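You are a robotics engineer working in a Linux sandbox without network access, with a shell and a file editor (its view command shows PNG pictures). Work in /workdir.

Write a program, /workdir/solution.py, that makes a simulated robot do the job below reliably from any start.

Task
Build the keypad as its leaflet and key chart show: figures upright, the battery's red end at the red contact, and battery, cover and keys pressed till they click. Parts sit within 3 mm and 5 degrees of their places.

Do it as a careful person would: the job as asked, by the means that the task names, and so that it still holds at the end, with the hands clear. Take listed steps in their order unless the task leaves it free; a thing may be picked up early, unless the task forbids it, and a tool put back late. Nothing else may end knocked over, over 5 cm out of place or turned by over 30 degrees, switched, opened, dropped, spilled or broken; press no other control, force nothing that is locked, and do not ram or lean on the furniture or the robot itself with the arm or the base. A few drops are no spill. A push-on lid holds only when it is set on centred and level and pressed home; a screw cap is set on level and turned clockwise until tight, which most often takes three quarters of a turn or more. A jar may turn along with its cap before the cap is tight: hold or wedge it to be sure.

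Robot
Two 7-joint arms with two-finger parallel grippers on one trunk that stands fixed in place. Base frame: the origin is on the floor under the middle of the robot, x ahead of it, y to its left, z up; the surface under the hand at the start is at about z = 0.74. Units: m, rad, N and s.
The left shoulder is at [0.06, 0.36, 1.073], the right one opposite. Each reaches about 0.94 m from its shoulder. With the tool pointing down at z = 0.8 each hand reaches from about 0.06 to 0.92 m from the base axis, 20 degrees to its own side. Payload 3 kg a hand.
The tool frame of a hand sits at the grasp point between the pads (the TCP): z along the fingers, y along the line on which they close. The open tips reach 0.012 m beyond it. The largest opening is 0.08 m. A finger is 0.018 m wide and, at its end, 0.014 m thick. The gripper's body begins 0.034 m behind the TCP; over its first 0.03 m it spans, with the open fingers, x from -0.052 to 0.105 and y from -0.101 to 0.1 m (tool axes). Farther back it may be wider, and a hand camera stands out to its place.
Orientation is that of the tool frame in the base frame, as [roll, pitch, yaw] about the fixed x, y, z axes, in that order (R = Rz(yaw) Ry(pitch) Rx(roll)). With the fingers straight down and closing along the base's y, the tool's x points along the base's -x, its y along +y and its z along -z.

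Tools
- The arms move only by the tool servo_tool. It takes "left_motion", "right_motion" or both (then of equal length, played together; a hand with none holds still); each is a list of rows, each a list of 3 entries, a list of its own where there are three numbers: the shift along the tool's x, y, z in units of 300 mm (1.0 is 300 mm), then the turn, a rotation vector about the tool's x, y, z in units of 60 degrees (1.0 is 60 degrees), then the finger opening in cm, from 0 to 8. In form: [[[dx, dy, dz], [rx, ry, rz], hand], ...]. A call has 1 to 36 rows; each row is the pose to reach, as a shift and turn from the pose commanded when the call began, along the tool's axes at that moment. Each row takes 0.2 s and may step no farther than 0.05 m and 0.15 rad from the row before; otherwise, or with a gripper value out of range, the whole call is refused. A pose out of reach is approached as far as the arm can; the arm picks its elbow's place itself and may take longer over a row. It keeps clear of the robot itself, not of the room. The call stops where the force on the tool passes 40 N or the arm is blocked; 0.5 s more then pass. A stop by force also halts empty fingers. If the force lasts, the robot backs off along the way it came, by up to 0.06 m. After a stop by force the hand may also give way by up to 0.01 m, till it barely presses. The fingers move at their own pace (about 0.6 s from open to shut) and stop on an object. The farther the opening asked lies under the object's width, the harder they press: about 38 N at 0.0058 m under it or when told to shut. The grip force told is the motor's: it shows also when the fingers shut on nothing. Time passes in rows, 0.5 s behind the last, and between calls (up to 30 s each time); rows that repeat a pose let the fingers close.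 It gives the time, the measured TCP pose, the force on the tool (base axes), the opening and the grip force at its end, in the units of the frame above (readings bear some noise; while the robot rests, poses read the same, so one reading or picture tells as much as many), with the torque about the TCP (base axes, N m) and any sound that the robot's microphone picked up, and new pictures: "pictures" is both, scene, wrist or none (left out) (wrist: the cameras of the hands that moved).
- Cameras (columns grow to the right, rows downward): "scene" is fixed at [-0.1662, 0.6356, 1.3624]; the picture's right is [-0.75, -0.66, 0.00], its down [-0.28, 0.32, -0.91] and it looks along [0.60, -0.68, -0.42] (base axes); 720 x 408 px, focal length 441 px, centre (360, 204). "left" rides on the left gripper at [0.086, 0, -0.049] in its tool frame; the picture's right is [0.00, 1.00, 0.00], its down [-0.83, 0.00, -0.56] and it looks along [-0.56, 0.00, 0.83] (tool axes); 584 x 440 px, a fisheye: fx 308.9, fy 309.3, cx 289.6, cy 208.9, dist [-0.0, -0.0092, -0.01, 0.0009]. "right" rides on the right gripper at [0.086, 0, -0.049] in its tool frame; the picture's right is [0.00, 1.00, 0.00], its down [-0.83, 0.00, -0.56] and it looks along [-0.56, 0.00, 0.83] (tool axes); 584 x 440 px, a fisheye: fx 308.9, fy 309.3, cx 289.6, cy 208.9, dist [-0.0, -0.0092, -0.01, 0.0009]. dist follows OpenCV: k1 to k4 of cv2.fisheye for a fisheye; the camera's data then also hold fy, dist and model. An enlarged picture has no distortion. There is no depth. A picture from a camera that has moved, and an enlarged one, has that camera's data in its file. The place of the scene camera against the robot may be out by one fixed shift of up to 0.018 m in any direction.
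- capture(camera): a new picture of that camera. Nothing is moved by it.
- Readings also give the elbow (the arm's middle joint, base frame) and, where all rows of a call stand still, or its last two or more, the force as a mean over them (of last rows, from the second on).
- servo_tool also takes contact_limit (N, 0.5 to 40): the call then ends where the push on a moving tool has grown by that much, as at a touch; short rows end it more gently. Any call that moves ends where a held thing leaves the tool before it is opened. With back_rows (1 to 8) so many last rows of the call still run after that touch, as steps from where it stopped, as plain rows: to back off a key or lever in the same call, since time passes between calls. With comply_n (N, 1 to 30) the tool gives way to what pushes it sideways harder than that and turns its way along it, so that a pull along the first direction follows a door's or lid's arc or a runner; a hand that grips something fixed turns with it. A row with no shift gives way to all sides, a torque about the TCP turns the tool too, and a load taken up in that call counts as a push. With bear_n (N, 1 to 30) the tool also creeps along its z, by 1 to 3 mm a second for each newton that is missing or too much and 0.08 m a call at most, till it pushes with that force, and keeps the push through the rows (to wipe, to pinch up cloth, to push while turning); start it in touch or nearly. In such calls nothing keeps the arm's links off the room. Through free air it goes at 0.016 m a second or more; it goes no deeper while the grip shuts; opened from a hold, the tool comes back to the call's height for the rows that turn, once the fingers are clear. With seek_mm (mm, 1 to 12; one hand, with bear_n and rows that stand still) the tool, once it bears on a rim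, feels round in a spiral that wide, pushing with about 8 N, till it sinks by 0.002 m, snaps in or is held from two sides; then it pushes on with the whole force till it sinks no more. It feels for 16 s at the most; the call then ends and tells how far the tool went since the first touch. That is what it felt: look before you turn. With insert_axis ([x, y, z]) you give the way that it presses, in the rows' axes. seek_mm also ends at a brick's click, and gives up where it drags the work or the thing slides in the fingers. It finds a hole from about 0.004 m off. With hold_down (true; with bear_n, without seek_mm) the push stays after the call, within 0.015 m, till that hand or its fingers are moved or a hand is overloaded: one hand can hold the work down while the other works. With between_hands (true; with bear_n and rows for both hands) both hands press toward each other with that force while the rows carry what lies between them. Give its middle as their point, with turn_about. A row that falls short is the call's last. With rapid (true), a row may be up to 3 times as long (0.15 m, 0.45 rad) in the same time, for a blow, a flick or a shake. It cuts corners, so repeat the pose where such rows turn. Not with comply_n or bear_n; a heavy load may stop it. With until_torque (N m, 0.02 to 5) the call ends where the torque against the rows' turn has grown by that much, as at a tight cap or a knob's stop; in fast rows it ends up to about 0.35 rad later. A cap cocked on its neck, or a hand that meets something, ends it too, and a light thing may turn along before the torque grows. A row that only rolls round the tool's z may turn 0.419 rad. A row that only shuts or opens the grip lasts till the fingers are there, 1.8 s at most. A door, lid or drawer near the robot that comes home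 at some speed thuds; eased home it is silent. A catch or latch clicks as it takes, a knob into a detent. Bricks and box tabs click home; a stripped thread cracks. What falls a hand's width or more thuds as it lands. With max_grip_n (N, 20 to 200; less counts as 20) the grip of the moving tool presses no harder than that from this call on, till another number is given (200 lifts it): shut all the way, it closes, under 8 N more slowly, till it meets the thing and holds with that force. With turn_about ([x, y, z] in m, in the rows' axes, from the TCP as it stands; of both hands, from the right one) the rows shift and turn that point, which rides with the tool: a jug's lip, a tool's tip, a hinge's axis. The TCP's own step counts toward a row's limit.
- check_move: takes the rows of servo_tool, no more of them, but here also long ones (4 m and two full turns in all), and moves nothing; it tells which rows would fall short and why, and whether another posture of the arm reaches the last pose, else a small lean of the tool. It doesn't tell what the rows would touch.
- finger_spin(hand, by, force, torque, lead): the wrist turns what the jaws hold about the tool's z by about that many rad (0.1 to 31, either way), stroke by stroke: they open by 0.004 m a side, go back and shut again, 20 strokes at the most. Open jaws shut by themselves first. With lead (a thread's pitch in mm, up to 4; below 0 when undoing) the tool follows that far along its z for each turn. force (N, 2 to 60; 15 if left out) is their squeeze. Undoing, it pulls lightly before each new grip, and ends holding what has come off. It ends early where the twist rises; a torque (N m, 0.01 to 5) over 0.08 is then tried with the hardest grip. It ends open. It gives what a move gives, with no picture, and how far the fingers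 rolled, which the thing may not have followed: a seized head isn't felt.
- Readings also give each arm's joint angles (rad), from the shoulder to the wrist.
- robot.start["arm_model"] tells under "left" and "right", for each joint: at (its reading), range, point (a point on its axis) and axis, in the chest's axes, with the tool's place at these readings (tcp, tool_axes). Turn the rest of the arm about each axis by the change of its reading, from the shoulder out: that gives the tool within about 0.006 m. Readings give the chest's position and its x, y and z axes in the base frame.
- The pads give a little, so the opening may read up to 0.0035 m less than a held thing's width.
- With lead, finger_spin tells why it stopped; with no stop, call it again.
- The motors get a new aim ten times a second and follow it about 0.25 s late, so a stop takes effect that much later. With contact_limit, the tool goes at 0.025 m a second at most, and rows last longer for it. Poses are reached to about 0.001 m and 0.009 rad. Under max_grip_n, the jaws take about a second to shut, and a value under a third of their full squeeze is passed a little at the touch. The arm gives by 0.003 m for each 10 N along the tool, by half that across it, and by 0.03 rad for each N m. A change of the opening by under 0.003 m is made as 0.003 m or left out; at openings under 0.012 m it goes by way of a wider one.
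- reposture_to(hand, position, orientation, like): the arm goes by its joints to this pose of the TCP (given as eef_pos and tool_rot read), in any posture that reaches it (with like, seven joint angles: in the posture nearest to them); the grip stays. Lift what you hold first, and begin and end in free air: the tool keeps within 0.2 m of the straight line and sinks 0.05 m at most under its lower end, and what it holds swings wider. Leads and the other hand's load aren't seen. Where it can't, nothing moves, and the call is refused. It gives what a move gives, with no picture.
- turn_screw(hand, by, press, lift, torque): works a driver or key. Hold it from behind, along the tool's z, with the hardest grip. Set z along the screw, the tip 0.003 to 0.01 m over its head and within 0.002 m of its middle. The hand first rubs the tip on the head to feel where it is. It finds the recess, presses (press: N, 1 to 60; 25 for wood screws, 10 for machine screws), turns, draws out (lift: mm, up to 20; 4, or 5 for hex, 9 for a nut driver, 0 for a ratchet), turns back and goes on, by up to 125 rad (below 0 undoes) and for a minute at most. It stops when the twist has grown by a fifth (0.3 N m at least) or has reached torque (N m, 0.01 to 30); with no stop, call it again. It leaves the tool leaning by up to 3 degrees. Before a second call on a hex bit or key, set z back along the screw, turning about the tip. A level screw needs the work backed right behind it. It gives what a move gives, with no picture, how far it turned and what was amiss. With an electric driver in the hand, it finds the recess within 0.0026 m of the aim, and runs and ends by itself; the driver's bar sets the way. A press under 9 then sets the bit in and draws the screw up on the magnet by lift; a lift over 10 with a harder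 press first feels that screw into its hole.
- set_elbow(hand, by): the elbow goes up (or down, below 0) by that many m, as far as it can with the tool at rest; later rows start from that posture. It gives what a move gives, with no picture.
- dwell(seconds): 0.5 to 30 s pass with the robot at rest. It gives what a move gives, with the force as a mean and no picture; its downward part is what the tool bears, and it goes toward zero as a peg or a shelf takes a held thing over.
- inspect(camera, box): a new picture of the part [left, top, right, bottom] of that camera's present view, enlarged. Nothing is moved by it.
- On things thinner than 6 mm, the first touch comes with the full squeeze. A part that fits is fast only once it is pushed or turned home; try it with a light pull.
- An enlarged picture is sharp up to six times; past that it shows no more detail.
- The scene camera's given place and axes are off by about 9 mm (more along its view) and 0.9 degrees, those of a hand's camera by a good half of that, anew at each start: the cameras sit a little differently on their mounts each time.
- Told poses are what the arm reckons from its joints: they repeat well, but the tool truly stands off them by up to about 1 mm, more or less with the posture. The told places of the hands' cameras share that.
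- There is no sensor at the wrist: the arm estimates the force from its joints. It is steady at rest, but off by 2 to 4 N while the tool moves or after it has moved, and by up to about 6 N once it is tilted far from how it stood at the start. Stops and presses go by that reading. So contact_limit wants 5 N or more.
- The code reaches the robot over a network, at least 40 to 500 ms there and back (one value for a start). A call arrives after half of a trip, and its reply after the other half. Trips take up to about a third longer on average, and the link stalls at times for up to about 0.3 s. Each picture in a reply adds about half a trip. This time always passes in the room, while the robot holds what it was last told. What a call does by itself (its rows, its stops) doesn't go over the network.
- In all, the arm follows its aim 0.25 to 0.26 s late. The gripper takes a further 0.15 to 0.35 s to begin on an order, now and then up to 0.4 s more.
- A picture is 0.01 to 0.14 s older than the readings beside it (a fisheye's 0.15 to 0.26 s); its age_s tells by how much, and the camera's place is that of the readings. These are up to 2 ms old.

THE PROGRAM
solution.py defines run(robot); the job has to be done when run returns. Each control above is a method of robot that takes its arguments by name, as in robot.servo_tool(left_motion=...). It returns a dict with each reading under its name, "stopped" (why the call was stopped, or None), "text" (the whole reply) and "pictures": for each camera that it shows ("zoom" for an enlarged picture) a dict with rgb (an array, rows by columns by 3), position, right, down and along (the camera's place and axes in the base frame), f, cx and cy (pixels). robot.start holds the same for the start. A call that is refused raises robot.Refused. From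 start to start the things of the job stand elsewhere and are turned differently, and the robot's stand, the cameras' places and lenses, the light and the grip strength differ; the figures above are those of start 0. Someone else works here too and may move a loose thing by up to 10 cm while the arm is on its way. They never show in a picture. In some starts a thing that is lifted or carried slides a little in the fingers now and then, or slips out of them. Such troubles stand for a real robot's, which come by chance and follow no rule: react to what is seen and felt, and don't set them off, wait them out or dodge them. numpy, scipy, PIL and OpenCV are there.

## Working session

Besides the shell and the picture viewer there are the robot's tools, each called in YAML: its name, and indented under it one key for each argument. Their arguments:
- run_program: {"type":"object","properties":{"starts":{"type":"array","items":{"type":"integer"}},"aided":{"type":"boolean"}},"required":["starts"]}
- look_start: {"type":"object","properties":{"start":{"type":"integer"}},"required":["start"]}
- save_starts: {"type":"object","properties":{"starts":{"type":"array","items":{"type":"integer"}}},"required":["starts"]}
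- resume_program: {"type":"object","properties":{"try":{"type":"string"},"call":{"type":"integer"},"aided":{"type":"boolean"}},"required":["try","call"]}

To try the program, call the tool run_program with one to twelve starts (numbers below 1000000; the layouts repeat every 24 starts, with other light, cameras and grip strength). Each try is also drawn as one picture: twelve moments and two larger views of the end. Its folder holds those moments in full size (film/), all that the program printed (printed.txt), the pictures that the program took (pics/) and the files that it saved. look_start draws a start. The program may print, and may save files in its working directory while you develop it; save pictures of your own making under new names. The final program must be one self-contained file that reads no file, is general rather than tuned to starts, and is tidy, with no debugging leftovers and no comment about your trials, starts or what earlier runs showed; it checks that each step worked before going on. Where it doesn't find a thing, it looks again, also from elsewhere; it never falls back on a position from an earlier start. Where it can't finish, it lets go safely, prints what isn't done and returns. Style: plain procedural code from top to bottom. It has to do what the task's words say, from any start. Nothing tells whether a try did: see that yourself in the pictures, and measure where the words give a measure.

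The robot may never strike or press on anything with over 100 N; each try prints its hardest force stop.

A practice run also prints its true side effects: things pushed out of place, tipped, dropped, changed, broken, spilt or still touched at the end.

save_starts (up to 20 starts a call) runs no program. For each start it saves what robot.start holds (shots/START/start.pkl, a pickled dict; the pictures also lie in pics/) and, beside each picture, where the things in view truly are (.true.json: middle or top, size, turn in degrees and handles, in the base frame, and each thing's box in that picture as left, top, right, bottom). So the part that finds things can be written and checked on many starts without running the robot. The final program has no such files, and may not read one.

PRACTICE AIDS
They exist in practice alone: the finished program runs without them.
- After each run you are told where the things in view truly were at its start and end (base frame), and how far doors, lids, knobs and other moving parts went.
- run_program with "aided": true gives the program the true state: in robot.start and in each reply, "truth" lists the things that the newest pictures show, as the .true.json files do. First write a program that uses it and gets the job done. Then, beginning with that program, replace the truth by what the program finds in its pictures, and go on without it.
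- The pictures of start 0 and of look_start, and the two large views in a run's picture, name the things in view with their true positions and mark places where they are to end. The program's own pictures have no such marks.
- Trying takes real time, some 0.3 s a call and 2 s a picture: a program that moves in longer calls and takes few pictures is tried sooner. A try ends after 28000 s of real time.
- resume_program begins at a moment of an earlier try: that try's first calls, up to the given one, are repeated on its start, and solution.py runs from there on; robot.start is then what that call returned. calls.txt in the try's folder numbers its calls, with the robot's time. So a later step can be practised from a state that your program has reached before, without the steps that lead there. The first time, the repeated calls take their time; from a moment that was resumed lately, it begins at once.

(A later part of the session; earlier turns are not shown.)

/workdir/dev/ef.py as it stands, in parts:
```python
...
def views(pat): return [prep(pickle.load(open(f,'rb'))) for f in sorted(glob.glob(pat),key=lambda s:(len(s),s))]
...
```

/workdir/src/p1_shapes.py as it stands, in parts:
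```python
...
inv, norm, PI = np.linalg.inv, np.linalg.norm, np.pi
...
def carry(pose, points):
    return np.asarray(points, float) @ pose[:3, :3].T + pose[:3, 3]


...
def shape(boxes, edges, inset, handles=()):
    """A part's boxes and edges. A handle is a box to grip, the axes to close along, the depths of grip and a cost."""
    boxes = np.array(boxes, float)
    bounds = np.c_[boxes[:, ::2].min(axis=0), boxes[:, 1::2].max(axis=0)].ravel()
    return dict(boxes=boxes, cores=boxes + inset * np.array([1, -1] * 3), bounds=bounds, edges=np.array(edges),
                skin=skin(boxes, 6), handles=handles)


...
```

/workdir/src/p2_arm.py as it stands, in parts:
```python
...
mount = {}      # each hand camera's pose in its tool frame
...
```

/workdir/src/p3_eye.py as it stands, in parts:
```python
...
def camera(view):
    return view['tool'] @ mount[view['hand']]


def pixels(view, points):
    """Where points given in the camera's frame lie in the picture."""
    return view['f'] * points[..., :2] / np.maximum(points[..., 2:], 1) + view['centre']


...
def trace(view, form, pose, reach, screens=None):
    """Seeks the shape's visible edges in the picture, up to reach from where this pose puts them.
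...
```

```bash
cd /workdir; ls; ls src dev runs; cat src/p1_shapes.py
```

```text
dev
pics
runs
shots
solution.py
src
start0
dev:
XL.pkl
XR.pkl
aid.py
base.py
e1.py
e10.py
e2.py
e3.py
e4.py
e5.py
e6.py
e7.py
e8.py
e9.py
ef.py
ef2.py
hook0.py
m.png
m2.png
mont.py
pm.py
sheet.py
sheet0.png
sheet1.png
sheet2.png
sheet3.png
t.py
vis.py

runs:
002_start1
004_start0
005_start0
006_start0
007_start0
008_start0
009_start0
010_start0
011_start0
012_start0
013_start0
014_start0
015_start0
015_start1
015_start20

src:
p1_shapes.py
p2_arm.py
p3_eye.py
"""Builds the keypad in the leaflet's order: board, battery, cover, then the keys row by row.

Lengths are in mm and angles in rad. A pose is a 4 x 4 matrix, a box is (x0, x1, y0, y1, z0, z1).
A part's own frame has x toward the display, y to the left and z up, as it sits in the keypad.
Parts are found by their colours in wide pictures and measured by fitting their edges in close ones.
"""
from itertools import product

import cv2
import numpy as np
from scipy import ndimage
from scipy.spatial.transform import Rotation

inv, norm, PI = np.linalg.inv, np.linalg.norm, np.pi


# ------------------------------------------------------------------------------------- geometry

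def shift(x=0, y=0, z=0):
    pose = np.eye(4)
    pose[:3, 3] = x, y, z
    return pose


def turn(x=0, y=0, z=0):
    """The pose that turns by this rotation vector."""
    pose = np.eye(4)
    pose[:3, :3] = cv2.Rodrigues(np.array([x, y, z], float))[0]
    return pose


def turn_of(pose):
    return Rotation.from_matrix(pose[:3, :3]).as_rotvec()


def carry(pose, points):
    return np.asarray(points, float) @ pose[:3, :3].T + pose[:3, 3]


def unit(vectors):
    return vectors / (norm(vectors, axis=-1, keepdims=True) + 1e-12)


def wrap(angle):
    return (angle + PI) % (2 * PI) - PI


def nudged(pose, step):
    """The pose shifted by step[:3] and turned about its own origin by step[3:], in base axes."""
    moved = turn(*step[3:]) @ pose
    moved[:3, 3] = pose[:3, 3] + step[:3]
    return moved


def offset(pose, other):
    """The step that takes a pose to another."""
    return np.r_[other[:3, 3] - pose[:3, 3], turn_of(other @ inv(pose))]


def near(pose, other, distance, angle):
    step = offset(pose, other)
    return norm(step[:3]) < distance and norm(step[3:]) < angle


def corners(box, margin=0):
    return np.array(list(product(*np.reshape(box, (3, 2)) + (-margin, margin))), float)


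def skin(boxes, spacing):
    """Points all over the faces of the boxes."""
    points = []
    for box in boxes:
        low, high = np.reshape(box, (3, 2)).T
        grid = np.array(list(product(*[np.linspace(a, b, int((b - a) / spacing) + 2) for a, b in zip(low, high)])))
        points.append(grid[((grid == low) | (grid == high)).any(axis=1)])
    return np.vstack(points)


def mirrored(boxes):
    """The boxes and their mirror images in y."""
    return [twin for x0, x1, y0, y1, z0, z1 in boxes for twin in ((x0, x1, y0, y1, z0, z1), (x0, x1, -y1, -y0, z0, z1))]


# ---------------------------------------------------------------------------------------- shapes
# An edge point is a row: place, direction, the normals of its two faces, the radius of its
# rounding, and whether it also shows where both faces are in view (else only as an outline).

def box_edges(box, radius, spacing, foot=False, crease=False):
    core = np.reshape(box, (3, 2)) + (radius, -radius)
    axes, rows = np.eye(3), []
    for a, i, j in product(range(3), (0, 1), (0, 1)):
        b, c = (a + 1) % 3, (a + 2) % 3
        first, second = axes[b] * (2 * i - 1), axes[c] * (2 * j - 1)
        length = core[a, 1] - core[a, 0]
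        count = int(length / spacing + 0.6) if foot or (first + second)[2] >= 0 else 0
        for k in range(count):
            place = axes[a] * (core[a, 0] + length * (0.1 + 0.8 * (k + 0.5) / count))
            place += axes[b] * core[b, i] + axes[c] * core[c, j]
            rows.append(np.r_[place, axes[a], first, second, radius, crease])
    return rows


def painted_line(start, end, normal, count):
    start, end = np.array(start, float), np.array(end, float)
    return [np.r_[start + s * (end - start), unit(end - start), normal, normal, 0, 1]
            for s in np.linspace(0.1, 0.9, count)]


def painted_ring(x, y, z, radius, count):
    return [np.r_[x + radius * np.cos(a), y + radius * np.sin(a), z, -np.sin(a), np.cos(a), 0, 0, 0, 1, 0, 0, 1, 0, 1]
            for a in np.arange(count) * 2 * PI / count]


def shape(boxes, edges, inset, handles=()):
    """A part's boxes and edges. A handle is a box to grip, the axes to close along, the depths of grip and a cost."""
    boxes = np.array(boxes, float)
    bounds = np.c_[boxes[:, ::2].min(axis=0), boxes[:, 1::2].max(axis=0)].ravel()
    return dict(boxes=boxes, cores=boxes + inset * np.array([1, -1] * 3), bounds=bounds, edges=np.array(edges),
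                skin=skin(boxes, 6), handles=handles)


def case_shape():
    walls = mirrored([(-86, 86, 48, 52, 0, 36)]) + [(-86, -82, -52, 52, 0, 36), (82, 86, -52, 52, 0, 36)]
    edges = box_edges((-86, 86, -52, 52, 0, 36), 1.7, 8, foot=True)
    for wall in walls:
        inward = -unit(corners(wall).mean(axis=0) * (1, 1, 0))
        edges += [row for row in box_edges(wall, 1.7, 9) if (row[6:9] + row[9:12]) @ (inward + (0, 0, 1)) > 1.9]
    for side, z in ((-1, 15), (1, 27.2)):
        edges += painted_line((-86, -45, z), (-86, 45, z), (-1, 0, 0), 8)
        edges += painted_line((-86, 44.9 * side, 15), (-86, 44.9 * side, 27.2), (-1, 0, 0), 4)
        edges += painted_ring(-62, 34 * side, 10.7, 6, 6) + painted_ring(64, 37 * side, 10.7, 6, 6)
    return shape([(-86, 86, -52, 52, 0, 11)] + walls, edges, 0.9)


def board_shape():
    plate, display, chip = (-75, 75, -44, 44, 0, 1.6), (46.7, 66.9, -26.9, 26.9, 0, 23), (-35, -25, -12, 12, 0, 4.5)
    contacts = mirrored([(3.1, 18.9, 25.6, 30, 0, 15.6)])
    clips = mirrored([(0.8, 3.6, 16.2, 22, 0, 13.1), (18.5, 21.3, 16.2, 22, 0, 13.1)])
    edges = box_edges(plate, 0.3, 8, foot=True) + box_edges(display, 0.4, 6, crease=True) + box_edges(chip, 0.3, 7)
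    for box in contacts + clips:
        edges += box_edges(box, 0.45, 4.5)
    for k in range(9):
        edges += painted_ring(-46.8, 26.5 - 6.02 * k, 1.6, 1.76, 4)
    for x, y in ((-63.2, 34), (-63.2, -34), (62.8, -37)):
        edges += painted_ring(x, y, 1.6, 2.9, 6)
    handles = [(display, 'y', (13, 9), 0), (display, 'x', (13, 9), 0.3), ((3.1, 18.9, -30, 30, 0, 15.6), 'y', (6, 4.5), 0.8)]
    return shape([plate, display, chip] + contacts + clips, edges, 0.3, handles)


def battery_shape():
    """The red end points along -y."""
    edges = box_edges((-7, 7, -28.5, 30, -7, 7), 7, 3, foot=True)
    for angle in np.arange(16) * PI / 8:
        out, along = np.array([np.cos(angle), 0, np.sin(angle)]), np.array([-np.sin(angle), 0, np.cos(angle)])
        edges.append(np.r_[7 * out + (0, -9, 0), along, out, out, 0, 1])
        edges.append(np.r_[6.2 * out + (0, -22.9, 0), along, out, 0, -1, 0, 0.8, 0])
        edges.append(np.r_[6.2 * out + (0, 24.2, 0), along, out, 0, 1, 0, 0.8, 0])
    body = (-7, 7, -25, 25, -7, 7)
    handles = [((-7, 7, y - 1, y + 1, -7, 7), 'x', (11.5, 10), abs(y) / 10) for y in (0, 5, -5, 14, -14)]
    return shape([body], edges, 2.3, handles + [(body, 'y', (11.5, 10), 0.5)])


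def cover_shape():
    plate, window = (-85.6, 85.6, -51.8, 51.8, 6.1, 9), (46.1, 70.1, -28.9, 28.9, 8, 21.6)
    stems = [(x - 4.14, x + 4.14, y - 4.14, y + 4.14, 8, 20) for x, y in product(ROWS, COLUMNS)]
    edges = box_edges(plate, 1.3, 9, foot=True) + box_edges(window, 0.9, 9)
    for stem in stems:
        edges += box_edges(stem, 1.3, 3)
    handles = [((x - 4, x + 4, -31.1, 31.1, 8, 20), 'y', (8,), abs(x) / 80) for x in ROWS]
    handles += [((x - 35.1, x + 4.1, -4, 4, 8, 20), 'x', (8,), 0.3) for x in ROWS[:2]]
    handles += [(window, 'xy', (10.5,), 0.8)]
    return shape([plate, window] + stems, edges, 0.65, handles)


def key_shape():
    box = (-9, 9, -10, 10, -7.37, 7.37)
    return shape([box], box_edges(box, 0.3, 2.2, foot=True, crease=True), 0.3, [(box, 'xyz', (12, 9, 6, 5, 4.2), 0)])


ROWS, COLUMNS = (24, -7, -38, -69), (27, 0, -27)
KEYS = tuple('7894561230C=')
PARTS = ('board', 'battery', 'cover') + KEYS
SHAPES = dict(case=case_shape(), board=board_shape(), battery=battery_shape(), cover=cover_shape(), key=key_shape())

# What each part sits on, and its pose there when it is home.
SEATS = dict(board=('case', shift(1.2, 0, 11)), battery=('board', shift(11, 0, 10)), cover=('case', shift(0, 0, 30)))
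SEATS.update({key: ('cover', shift(x, y, 18.4)) for key, (x, y) in zip(KEYS, product(ROWS, COLUMNS))})

# The hand in the tool frame. A finger's y counts from its pad's face.
DOWN = np.diag([-1.0, 1, -1, 1])
TIP = 12.4
FINGER = [(-9, 9, 0, 14.4, -4.4, TIP), (-10.5, 10.5, 2, 19, -9, -4.4), (-10.5, 10.5, 5, 23, -15, -9),
          (-10.5, 10.5, 8, 26, -34, -15)]
PALM = [(-21, 21, -103, 103, -64, -32), (-33, 33, -103, 103, -110, -64), (-54, -21, -17, 17, -85, -41),
        (21, 73, -15, 15, -85, -57), (73, 112, -15, 15, -85, -45)]
WRIST = [(-55, 55, -55, 55, -260, -110)]
FINGER_SKIN, PALM_SKIN = skin(FINGER, 3.5), np.vstack([skin(PALM, 8), skin(WRIST, 25)])


def kind(name):
    return name if name in SHAPES else 'key'


def hand_boxes(opening):
    return np.array(mirrored(np.add(FINGER, np.array([0, 0, 1, 1, 0, 0]) * opening / 2)) + PALM + WRIST)


def hand_skin(opening):
    finger = FINGER_SKIN + (0, opening / 2, 0)
    return np.vstack([finger, finger * (1, -1, 1), PALM_SKIN])


def finger_shape(opening):
    """The lines on the fingers that their own camera sees."""
    edges = []
    for side in (1, -1):
        for y0, z0, y1, z1, count in ((9.35, -3.5, 9.35, 10, 8), (14.3, -3.5, 14.3, 9, 6), (2, 11.05, 12, 11.05, 10)):
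            start, end = (9, side * (opening / 2 + y0), z0), (9, side * (opening / 2 + y1), z1)
            edges += painted_line(start, end, (1, 0, 0), count)
    return shape([(-1, 1, -1, 1, -40, -38)], edges, 0)
```

```bash
cd /workdir; cat src/p2_arm.py
```

```text
# ------------------------------------------------------------------------------ what is known now

HANDS = ('left', 'right')
SIDE = dict(left=1, right=-1)
OTHER = dict(left='right', right='left')
MAP = (300, -750, 1000, 1500)   # the plan of the bench: its corner (x, y) and its size

link = {}       # the robot, its newest readings and the count of clicks heard
jaws = {}       # the opening that each hand was told
mount = {}      # each hand camera's pose in its tool frame
tint = {}       # the mat's colour as each hand camera shows it
bench = {}      # the mat's height, outline and what stands around it
where = {}      # the pose of every part that lies somewhere
held = {}       # for a hand that carries a part: its name and the tool's pose in its frame
built = []      # the parts that are home


class Trouble(Exception):
    """A step did not go as planned."""


def call(control, **arguments):
    try:
        reply = getattr(link['robot'], control)(**arguments)
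    except link['robot'].Refused as refusal:
        raise Trouble(f'{control} was refused: {refusal}') from refusal
    heard = [line for line in reply['text'].splitlines() if line.startswith('heard')]
    link['clicks'] += any('snap' in line or 'click' in line for line in heard)
    if 'left_eef_pos' in reply:
        link['readings'] = reply
    return reply


def tool(hand):
    pose = shift(*1000 * np.array(link['readings'][hand + '_eef_pos']))
    pose[:3, :3] = Rotation.from_euler('xyz', link['readings'][hand + '_tool_rot']).as_matrix()
    return pose


def opening(hand):
    return 1000 * link['readings'][hand + '_opening']


def lying():
    """The poses of all parts, those in a hand included."""
    return {**where, **{name: tool(hand) @ inv(grip) for hand, (name, grip) in held.items()}}


def seat(name):
    base, pose = SEATS[name]
    return where[base] @ pose


def note_pose(name, pose):
    """Keeps a part's new pose; what is built moves as one."""
    step = pose @ inv(where[name]) if name in built else None
    where.update({name: pose} if step is None else {member: step @ where[member] for member in built})


# ----------------------------------------------------------------------------------- moving a hand

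def posture(hand, pose):
    """The tool's yaw within the wrist's range, how far that is from mid-range, its lean, and the arm's stretch."""
    arm = pose[:3, 3] - link['chest'] - (60, 360 * SIDE[hand], 0)
    upright = pose @ DOWN
    middle = np.arctan2(arm[1], arm[0]) - SIDE[hand] * PI / 4
    twist = wrap(np.arctan2(upright[1, 0] - upright[0, 1], upright[0, 0] + upright[1, 1]) - middle)
    wrist = arm - 207 * pose[:3, 2]
    along = wrist @ pose[:3, 2]
    stretch = np.hypot(along, norm(wrist - along * pose[:3, 2]) - 88)
    return middle + twist, twist, turn(z=-middle - twist) @ upright, stretch


def strain(hand, pose):
    """The cost of holding a pose; infinite where the arm cannot."""
    _, twist, _, stretch = posture(hand, pose)
    if stretch > 716 or abs(twist) > 2.8:
        return np.inf
    return max(0, stretch - 695) / 40 + max(0, abs(twist) - 2.2)


def sweep(hand, poses, step):
    """Poses along straight lines through the given ones, the wrist turning within its range."""
    path = []
    for start, end in zip(poses, poses[1:]):
        ends = []
        for pose in (start, end):
            yaw, _, lean, _ = posture(hand, pose)
            ends.append(np.r_[pose[:3, 3], turn_of(lean), yaw])
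        change = ends[1] - ends[0]
        count = int(max(norm(change[:3]) / step, (norm(change[3:6]) + abs(change[6])) / 0.13)) + 1
        for k in range(1, count + 1):
            now = ends[0] + change * k / count
            path.append(shift(*now[:3]) @ turn(z=now[6]) @ turn(*now[3:6]) @ DOWN)
    return path


def move(hand, *poses, step=42, rest=0, **options):
    """Moves through the poses. Tells whether the hand got there."""
    path = sweep(hand, [tool(hand), *poses], step)
    path += path[-1:] * rest
    for first in range(0, len(path), 22):
        steps = [inv(tool(hand)) @ pose for pose in path[first:first + 22]]
        rows = [[(s[:3, 3] / 300).tolist(), (turn_of(s) * 3 / PI).tolist(), float(jaws[hand]) / 10] for s in steps]
        stopped = call('servo_tool', **{hand + '_motion': rows}, **options)['stopped']
        if stopped or not near(tool(hand), path[first + len(rows) - 1], 6, 0.03):
            return False
    return True


def settle(hand, pose):
    """Makes up for what a move has left over."""
    for _ in range(3):
        if not near(tool(hand), pose, 0.4, 0.008):
            move(hand, pose, step=8, rest=1)


def set_jaws(hand, width):
    jaws[hand] = width
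    call('servo_tool', **{hand + '_motion': [[[0, 0, 0], [0, 0, 0], float(width) / 10]]})


def rise(hand, height):
    return move(hand, shift(z=height) @ tool(hand), step=15)


def cells(points):
    """The rows and columns of points in the plan of the bench."""
    index = np.clip(np.rint(points[..., :2] - MAP[:2]).astype(int), 0, np.array(MAP[2:]) - 1)
    return index[..., 0], index[..., 1]


def stamp(plan, points, value):
    cv2.fillConvexPoly(plan, cv2.convexHull(np.stack(cells(points)[::-1], axis=1).astype(np.int32)), float(value))


def relief(hand, margin, low=np.inf):
    """The height of all that this hand must keep clear of, widened by the margin. Off the mat it may reach down to low."""
    heights = np.where(bench['mat'], bench['level'], min(bench['level'], low)).astype(np.float32)
    solids = [(pose, SHAPES[kind(name)]['boxes']) for name, pose in where.items()]
    solids.append((tool(OTHER[hand]), hand_boxes(opening(OTHER[hand]))))
    outlines = [carry(pose, corners(box)) for pose, boxes in solids for box in boxes] + bench['rests']
    for points in sorted(outlines, key=lambda points: points[:, 2].max()):
        stamp(heights, points, points[:, 2].max())
    size = 2 * int(margin) + 1
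    return cv2.dilate(np.maximum(heights, bench['clutter']), cv2.getStructuringElement(cv2.MORPH_ELLIPSE, (size, size)))


def headroom(pose, points, heights):
    """How far the points could sink from this pose before they touch."""
    points = carry(pose, points)
    return (points[:, 2] - heights[cells(points)]).min()


def bulk(hand):
    """Points all over the hand and its load, in the tool frame."""
    if hand not in held:
        return np.vstack([hand_skin(opening(hand)), hand_skin(jaws[hand])])
    name, grip = held[hand]
    return np.vstack([hand_skin(opening(hand)), carry(inv(grip), SHAPES[kind(name)]['skin'])])


def at_height(pose, z):
    return shift(z=max(0, z - pose[2, 3])) @ pose


def travel(hand, goal):
    """Goes to a pose by the lowest clear way: straight, or up, across and down, if need be by way of the bench's front."""
    start, points, heights = tool(hand), bulk(hand), relief(hand, 9)
    best, best_room = None, 0
    for detour, lift in product((False, True), (0, 20, 40, 60, 90, 130, 180, 250)):
        level = min(start[2, 3], goal[2, 3]) + lift
        way = [at_height(start, level), at_height(goal, level)]
        if detour:
            for k, end in enumerate(way[:]):
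                way.insert(1 + k, nudged(end, np.r_[600 - end[0, 3], 150 * SIDE[hand] - end[1, 3], 0, 0, 0, 0]))
        path = sweep(hand, way, 12)
        if max(posture(hand, pose)[3] for pose in path) > 718:
            continue
        room = min(headroom(pose, points, heights) for pose in way[:1] + path)
        if room > best_room:
            best, best_room = way, room
        if room > 9:
            break
    if best is None:
        raise Trouble(f'no clear way for the {hand} hand')
    if not move(hand, *best, goal, step=28 if hand in held else 42, rest=2):
        raise Trouble(f'the {hand} hand did not get where it was sent')


def park(hand):
    home = shift(430, 440 * SIDE[hand], 1060) @ DOWN
    if not near(tool(hand), home, 30, 4):
        travel(hand, home)
```

```bash
cd /workdir; cat src/p3_eye.py; cat dev/hook0.py
```

```text
# ---------------------------------------------------------------------------------------- seeing

# How far a fit may stray from its guess: in x, y and z, and in turn about them.
RESTING = np.array([20, 20, 0.7, 0.015, 0.015, 0.5])
LOOSE = np.array([20, 20, 8, 0.3, 0.3, 0.5])
SURE = 0.5      # the share of a shape's edges that must show for a fit to count

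# Colours relative to the mat's: log green, log red over green, log blue over green.
COLOURS = dict(mat=(-0.1, 0, 0), board=(-0.15, -0.57, -0.35), slate=(-0.5, 0.23, 0.22), cream=(0.45, 0.31, 0),
               pink=(0.17, 0.73, 0.2), mint=(0.6, -0.15, -0.05), red=(-0.6, 1.4, 0.1), white=(0.7, 0.25, 0.17),
               tan=(0.1, 0.8, -0.55), blue=(-0.1, -0.35, 0.7))


def camera(view):
    return view['tool'] @ mount[view['hand']]


def pixels(view, points):
    """Where points given in the camera's frame lie in the picture."""
    return view['f'] * points[..., :2] / np.maximum(points[..., 2:], 1) + view['centre']


def sample(image, places):
    places = places.astype(np.float32)
    return cv2.remap(image, places[..., 0], places[..., 1], cv2.INTER_LINEAR, borderMode=cv2.BORDER_REPLICATE)


def zoom(hand, points):
    """An enlarged picture of these points from the hand's camera."""
    lens = link['lens'][hand]
    seen = carry(inv(tool(hand) @ mount[hand]), points)
    places = lens['f'] * np.arctan2(norm(seen[:, :2], axis=1), seen[:, 2])[:, None] * unit(seen[:, :2])
    size = np.array(lens['rgb'].shape[1::-1]) - 1
    places = np.clip(places + (lens['cx'], lens['cy']), 0, size)
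    half = np.clip(np.ptp(places, axis=0).max(), 90, size.min() - 10) / 2
    middle = np.clip((places.min(axis=0) + places.max(axis=0)) / 2, half, size - half)
    picture = call('inspect', camera=hand, box=[int(v) for v in (*middle - half, *middle + half)])['pictures']['zoom']
    return dict(hand=hand, tool=tool(hand), opening=opening(hand), rgb=picture['rgb'], f=picture['f'], blurred={},
                centre=np.array([picture['cx'], picture['cy']]) - 0.5,
                hands=[(tool(h), hand_boxes(opening(h))[:-4 if h == hand else None]) for h in HANDS])


def blurred(view, level):
    if level not in view['blurred']:
        view['blurred'][level] = cv2.GaussianBlur(np.sqrt(view['rgb'] / np.float32(255)), (0, 0), 0.8 * 2 ** level)
    return view['blurred'][level]


def solids(things):
    """Pairs of a pose and its boxes, as arrays with a row for each box."""
    return (np.concatenate([np.tile(inv(pose), (len(boxes), 1, 1)) for pose, boxes in things]),
            np.concatenate([boxes for _, boxes in things]))


def blocked(points, eye, screens):
    """For each box and point, whether the box hides the point from the eye."""
    frames, boxes = screens
    start = points @ frames[:, :3, :3].transpose(0, 2, 1) + frames[:, None, :3, 3]
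    way = (frames[:, :3, :3] @ eye + frames[:, :3, 3])[:, None] - start + 1e-9
    first, second = (boxes[:, None, ::2] - start) / way, (boxes[:, None, 1::2] - start) / way
    enter, leave = np.minimum(first, second).max(axis=2), np.maximum(first, second).min(axis=2)
    return (leave > np.maximum(enter, 0)) & (enter < 1)


def screens_for(view, points, names):
    """The boxes of the hands and of the other parts that stand between the camera and these points."""
    others = [(pose, SHAPES[kind(name)]['cores']) for name, pose in lying().items() if name not in names]
    frames, boxes = solids(view['hands'] + others)
    matter = blocked(points, camera(view)[:3, 3], (frames, boxes)).any(axis=1)
    return frames[matter], boxes[matter]


def trace(view, form, pose, reach, screens=None):
    """Seeks the shape's visible edges in the picture, up to reach from where this pose puts them.

    Gives the edge points, for each the normal of the plane through the camera in which it was found, and its weight.
    """
    lens = camera(view)
    edges, eye = form['edges'], carry(inv(pose), lens[:3, 3])
    toward = unit(eye - edges[:, :3])
    a, b = (toward * edges[:, 6:9]).sum(axis=1), (toward * edges[:, 9:12]).sum(axis=1)
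    shows = (a * b < 0) | (np.minimum(a, b) > 0.15) & (edges[:, 13] > 0)
    edges, a, b = edges[shows], a[shows, None], b[shows, None]
    outward = np.where(a * b < 0, abs(b) * edges[:, 6:9] + abs(a) * edges[:, 9:12], edges[:, 6:9] + edges[:, 9:12])
    points = edges[:, :3] + edges[:, 12:13] * unit(outward)
    relative = inv(lens) @ pose
    seen = carry(relative, points)
    places = pixels(view, seen)
    shows = (seen[:, 2] > 20) & (places.min(axis=1) > 4) & (places < np.array(view['rgb'].shape[1::-1]) - 5).all(axis=1)
    shows &= ~blocked(points, eye, (np.eye(4)[None], form['cores'])).any(axis=0)
    if screens is not None:
        shows &= ~blocked(carry(pose, points), lens[:3, 3], screens).any(axis=0)
    if not shows.any():
        return np.zeros((0, 3)), np.zeros((0, 3)), np.zeros(0)
    points, seen, places = points[shows], seen[shows], places[shows]
    along = unit(pixels(view, seen + 0.1 * edges[shows, 3:6] @ relative[:3, :3].T) - places)
    across = along[:, ::-1] * (1, -1)
    pitch = max(0.4, reach * view['f'] / np.median(seen[:, 2]) / 8)
    steps = np.arange(-10, 11)
    line = places[:, None] + pitch * steps[:, None] * across[:, None]
    image = blurred(view, int(np.clip(np.log2(pitch) + 0.5, 0, 3)))
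    profile = sum(sample(image, line + k * max(1.5, pitch) * along[:, None]) for k in (-1, 0, 1)) / 3
    slope = norm(profile[:, 2:] - profile[:, :-2], axis=2) / min(1, pitch)
    peaks = slope[:, 1:-1] * (slope[:, 1:-1] >= np.maximum(slope[:, :-2], slope[:, 2:]))
    best = (peaks * np.exp(-(steps[2:-2] / 8) ** 2)).argmax(axis=1)
    before, top, after = (slope[np.arange(len(best)), best + k] for k in range(3))
    fine = np.clip(0.5 * (before - after) / np.minimum(before - 2 * top + after, -1e-9), -0.5, 0.5)
    found = places + (pitch * (steps[best + 2] + fine))[:, None] * across
    planes = unit(np.c_[across, -((found - view['centre']) * across).sum(axis=1) / view['f']])
    return points, planes, np.clip(peaks[np.arange(len(best)), best] / 0.045 - 0.15, 0, 1)


def pulls(view, pose, traced):
    """How far each traced point is off, and how that changes with a step of the part and of the camera."""
    points, planes, weights = traced
    lens = camera(view)
    seen, normals = carry(inv(lens) @ pose, points), planes @ lens[:3, :3].T
    by_part = np.c_[normals, np.cross(points @ pose[:3, :3].T, normals)]
    return (seen * planes).sum(axis=1), weights, by_part, -np.c_[planes, np.cross(seen, planes)]


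def correction(errors, weights, slopes, scale, stiffness, strayed):
    """One robust least-squares step, held back toward the first guess."""
    weighted = slopes.T * weights / (1 + (errors / scale) ** 2) / (2 * scale) ** 2
    return -np.linalg.solve(weighted @ slopes + stiffness, weighted @ errors + stiffness @ strayed)


def fit(views, form, guess, pose, reaches, stiffness, screens):
    """Draws the pose onto the edges in the views. Gives it with the share of its edges that were found there."""
    grain = max(0.22, 0.6 * min(norm(camera(view)[:3, 3] - guess[:3, 3]) / view['f'] for view in views))
    for reach in reaches:
        traced = [trace(view, form, pose, reach * grain, screen) for view, screen in zip(views, screens)]
        for share in (0.5, 0.25, 0.2):
            rows = [pulls(view, pose, edges) for view, edges in zip(views, traced)]
            errors, weights, slopes, _ = (np.concatenate(column) for column in zip(*rows))
            step = correction(errors, weights, slopes, share * reach * grain, stiffness, offset(guess, pose))
            pose, errors = nudged(pose, step), errors + slopes @ step
    return pose, (weights * np.exp(-(errors / (grain * max(1, reach / 4))) ** 2)).sum() / max(len(errors), 20)


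def best_fit(views, form, guesses, slack, names, axes=np.eye(4), reach=20):
    """The best pose of a shape from several guesses. The slack is given along the axes; names are the parts it stands for."""
    frame = np.kron(np.eye(2), axes[:3, :3])
    stiffness = frame @ np.diag(slack ** -2.0) @ frame.T
    around = carry(guesses[0], np.vstack([form['skin'][::3], 1.5 * form['skin'][::3]]))
    screens = [screens_for(view, around, names) for view in views]
    rough = [(*fit(views, form, guess, guess, (reach, reach * 0.6, 7), stiffness, screens), guess) for guess in guesses]
    rough.sort(key=lambda result: -result[1])
    fine = [fit(views, form, guess, pose, (7, 5, 3, 3), stiffness, screens) for pose, _, guess in rough[:4]]
    return max(fine, key=lambda result: result[1])


def scattered(pose, spread, yaws=(0,)):
    """Guesses around a pose, the pose itself first."""
    return [nudged(pose, np.array([x, y, 0, 0, 0, yaw]))
            for yaw, x, y in product(yaws, (0, -spread, spread), (0, -spread, spread))]


def viewpoint(hands, target, distance, yaw=None, lean=0, subject=None):
    """A hand and a pose from which its camera looks at the target, as nearly at this yaw and lean as may be.

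    The subject is a pair: points that should not be hidden, and the names of the parts that they belong to.
    """
    options = []
    for hand in hands:
        wanted = posture(hand, tool(hand))[0] if yaw is None else yaw
        change = 0.4 * (len(hands) > 1) * (tool(hand)[0, 3] < tool(OTHER[hand])[0, 3])
        for swing, tip in product(np.arange(-12, 12) * PI / 12, (0, 0.2, -0.2, 0.4, -0.4)):
            facing = turn(z=wanted + swing) @ turn(y=-lean - tip) @ DOWN
            pose = shift(*target - carry(facing @ mount[hand], distance * unit(np.array([0, -0.15, 1])))) @ facing
            cost = abs(swing) * (0.3 if yaw is None else 1) + 1.5 * abs(tip) + strain(hand, pose) + change
            if cost < np.inf:
                options.append((cost, hand, pose))
    if subject is not None:
        points, names = subject
        things = [(pose, SHAPES[kind(name)]['cores']) for name, pose in lying().items() if name not in names]
        screens = solids(things + [(tool(h), hand_boxes(opening(h))) for h in HANDS if h not in hands or h in held]
                         + [(np.eye(4), np.zeros((1, 6)))])
        options = [(cost + 4 * blocked(points, (pose @ mount[hand])[:3, 3], screens).any(axis=0).mean(), hand, pose)
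                   for cost, hand, pose in options]
    heights = {hand: relief(hand, 20) for hand in hands}
    for _, hand, pose in sorted(options, key=lambda option: option[0]):
        if headroom(pose, hand_skin(80), heights[hand]) > 20:
            return hand, pose
    raise Trouble('no place to look from')


def look_from(hands, target, distance, yaw=None, lean=0, subject=None):
    """Takes one of the hands to a viewpoint, with the other out of the way. Tells which."""
    hand, _ = viewpoint(hands, target, distance, yaw, lean, subject)
    if OTHER[hand] not in held:
        park(OTHER[hand])
    travel(hand, viewpoint([hand], target, distance, yaw, lean, subject)[1])
    return hand


def calibrate(hand, name):
    """Finds how the hand's camera really sits, from views all round a part and from the fingers in them."""
    form, first, views, traced = SHAPES[name], mount[hand], [], []
    fingers = corners((-9, 9, -45, 45, -5, 12))
    for yaw, lean, width in ((0, 0.2, 80), (0.8, -0.3, 30), (0, -0.35, 55), (-0.9, 0.15, 80), (-2, -0.1, 20)):
        jaws[hand] = width
        look_from([hand], where[name][:3, 3], 215, SIDE[hand] * yaw, lean)
        view = zoom(hand, np.vstack([carry(where[name], corners(form['bounds'])), carry(tool(hand), fingers)]))
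        pose, score = best_fit([view], form, scattered(where[name], 7), LOOSE * (1, 1, 1, 0.1, 0.1, 1), list(where), reach=16)
        if score < SURE:
            return False
        views.append(view)
        traced.append(trace(view, form, pose, 1, screens_for(view, carry(pose, form['skin']), list(where))))
        for scale in (8, 4, 2, 1, 0.5, 0.3):
            adjust_mount(hand, name, first, views, traced, [], scale)
    for reach in (2.5, 1.5, 1, 0.8):
        tips = [trace(view, finger_shape(view['opening']), view['tool'], reach) for view in views]
        for _ in range(3):
            misfit = adjust_mount(hand, name, first, views, traced, tips, reach / 3)
    return misfit < 0.4


def adjust_mount(hand, name, first, views, traced, tips, scale):
    """One joint step for the camera's mount and the part's pose. Gives the misfit of the worst view."""
    rows = [pulls(view, where[name], edges) for view, edges in zip(views, traced)]
    for view, edges in zip(views, tips):
        errors, weights, by_part, by_camera = pulls(view, view['tool'], edges)
        rows.append((errors, 4 * weights, 0 * by_part, by_camera))
    errors, weights, by_part, by_camera = (np.concatenate(column) for column in zip(*rows))
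    strayed = np.r_[np.zeros(6), offset(np.eye(4), inv(first) @ mount[hand])]
    stiffness = np.diag(np.array([50, 50, 50, 1, 1, 1, 5, 5, 5, 0.01, 0.01, 0.01]) ** -2.0)
    step = correction(errors, weights, np.c_[by_part, by_camera], scale, stiffness, strayed)
    where[name] = nudged(where[name], step[:6])
    mount[hand] = mount[hand] @ nudged(np.eye(4), step[6:])
    return max(np.median(abs(row[0])) for row in rows[:len(views)])


# ======== dev hook
import pickle, time
VIEWS = []
_zoom = zoom
def zoom(hand, points):
    v = _zoom(hand, points)
    VIEWS.append(v); v['n'] = len(VIEWS) - 1
    return v
def dump(name='views.pkl', **more):
    pickle.dump(dict(views=[{k: (x if k != 'blurred' else {}) for k, x in v.items() if k != 'classes'} for v in VIEWS], mount=mount, where=where, **more), open(name, 'wb'))
def begin(robot):
    start = robot.start
    link.update(robot=robot, readings=start, clicks=0, chest=1000 * np.array(start['chest position']), lens={h: start['pictures'][h] for h in HANDS})
    for hand in HANDS:
        picture = start['pictures'][hand]
        pose = shift(*1000 * np.array(picture['position']))
        pose[:3, :3] = Rotation.from_matrix(np.c_[picture['right'], picture['down'], picture['along']]).as_matrix()
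        mount[hand], jaws[hand] = inv(tool(hand)) @ pose, 80
    bench.update(level=749, mat=np.ones(MAP[2:], bool), clutter=np.zeros(MAP[2:], np.float32), rests=[])
def run(robot):
    t0 = time.time()
    begin(robot)
    first = dict(mount)
    for hand in HANDS:
        target = np.array([760, 200 * SIDE[hand], 749])
        for yaw in (1.4, 0, -1.5, -3):
            look_from([hand], target, 420, yaw * SIDE[hand])
            zoom(hand, carry(shift(*target), corners((-400, 400, -400, 400, 0, 0))))
            print(hand, tool(hand)[:3, 3].round(), posture(hand, tool(hand))[1], time.time() - t0)
    T = {t['name']: t for t in robot.start['truth']}
    for hand, name, tn in (('left', 'board', 'circuit board'), ('right', 'cover', 'keypad cover')):
        t = T[tn]
        where[name] = shift(1000 * t['centre'][0], 1000 * t['centre'][1], 1000 * t['foot_top_z'][0]) @ turn(z=np.radians(t['yaw'] + 90))
        before = where[name]
        ok = calibrate(hand, name)
        print(hand, ok, offset(np.eye(4), inv(first[hand]) @ mount[hand]).round(4), offset(before, where[name]).round(4), time.time() - t0)
    dump(first=first, truth=T)
```

```bash
cd /workdir; cat > dev/lib.py <<'EOF'
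import sys, pickle, glob, time
src = ''.join(open(f).read() for f in sorted(glob.glob('/workdir/src/p*.py')))
exec(src)
def load(path):
    D = pickle.load(open(path, 'rb'))
    mount.update(D['mount'])
    return D
def montage(images, cols, out, scale=1.0, rot=True):
    ims = [cv2.resize(np.ascontiguousarray(i[::-1, ::-1] if rot else i), None, fx=scale, fy=scale, interpolation=cv2.INTER_AREA) for i in images]
    h = max(i.shape[0] for i in ims); w = max(i.shape[1] for i in ims)
    rows = (len(ims) + cols - 1) // cols
    M = np.zeros((rows * h, cols * w, 3), np.uint8)
    for k, i in enumerate(ims):
        M[k // cols * h:k // cols * h + i.shape[0], k % cols * w:k % cols * w + i.shape[1]] = i
    cv2.imwrite(out, M[..., ::-1])
def overlay(view, form, pose, img=None, col=(255, 0, 0), screens=None, reach=1):
    img = view['rgb'].copy() if img is None else img
    pts, planes, w = trace(view, form, pose, reach, screens)
    if len(pts):
        px = pixels(view, carry(inv(camera(view)) @ pose, pts))
        for p in px:
            cv2.circle(img, (int(round(p[0] * 8)), int(round(p[1] * 8))), 8, col, -1, cv2.LINE_AA, 3)
    return img
EOF
cat > dev/t1.py <<'EOF'
exec(open('/workdir/dev/lib.py').read())
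D = load('/workdir/runs/015_start0/views.pkl')
print(len(D['views']))
montage([v['rgb'] for v in D['views'][:8]], 4, '/workdir/dev/m.png', 0.8)
montage([v['rgb'] for v in D['views'][8:]], 5, '/workdir/dev/m2.png', 0.65)
EOF
python3 dev/t1.py
```

```text
18
```

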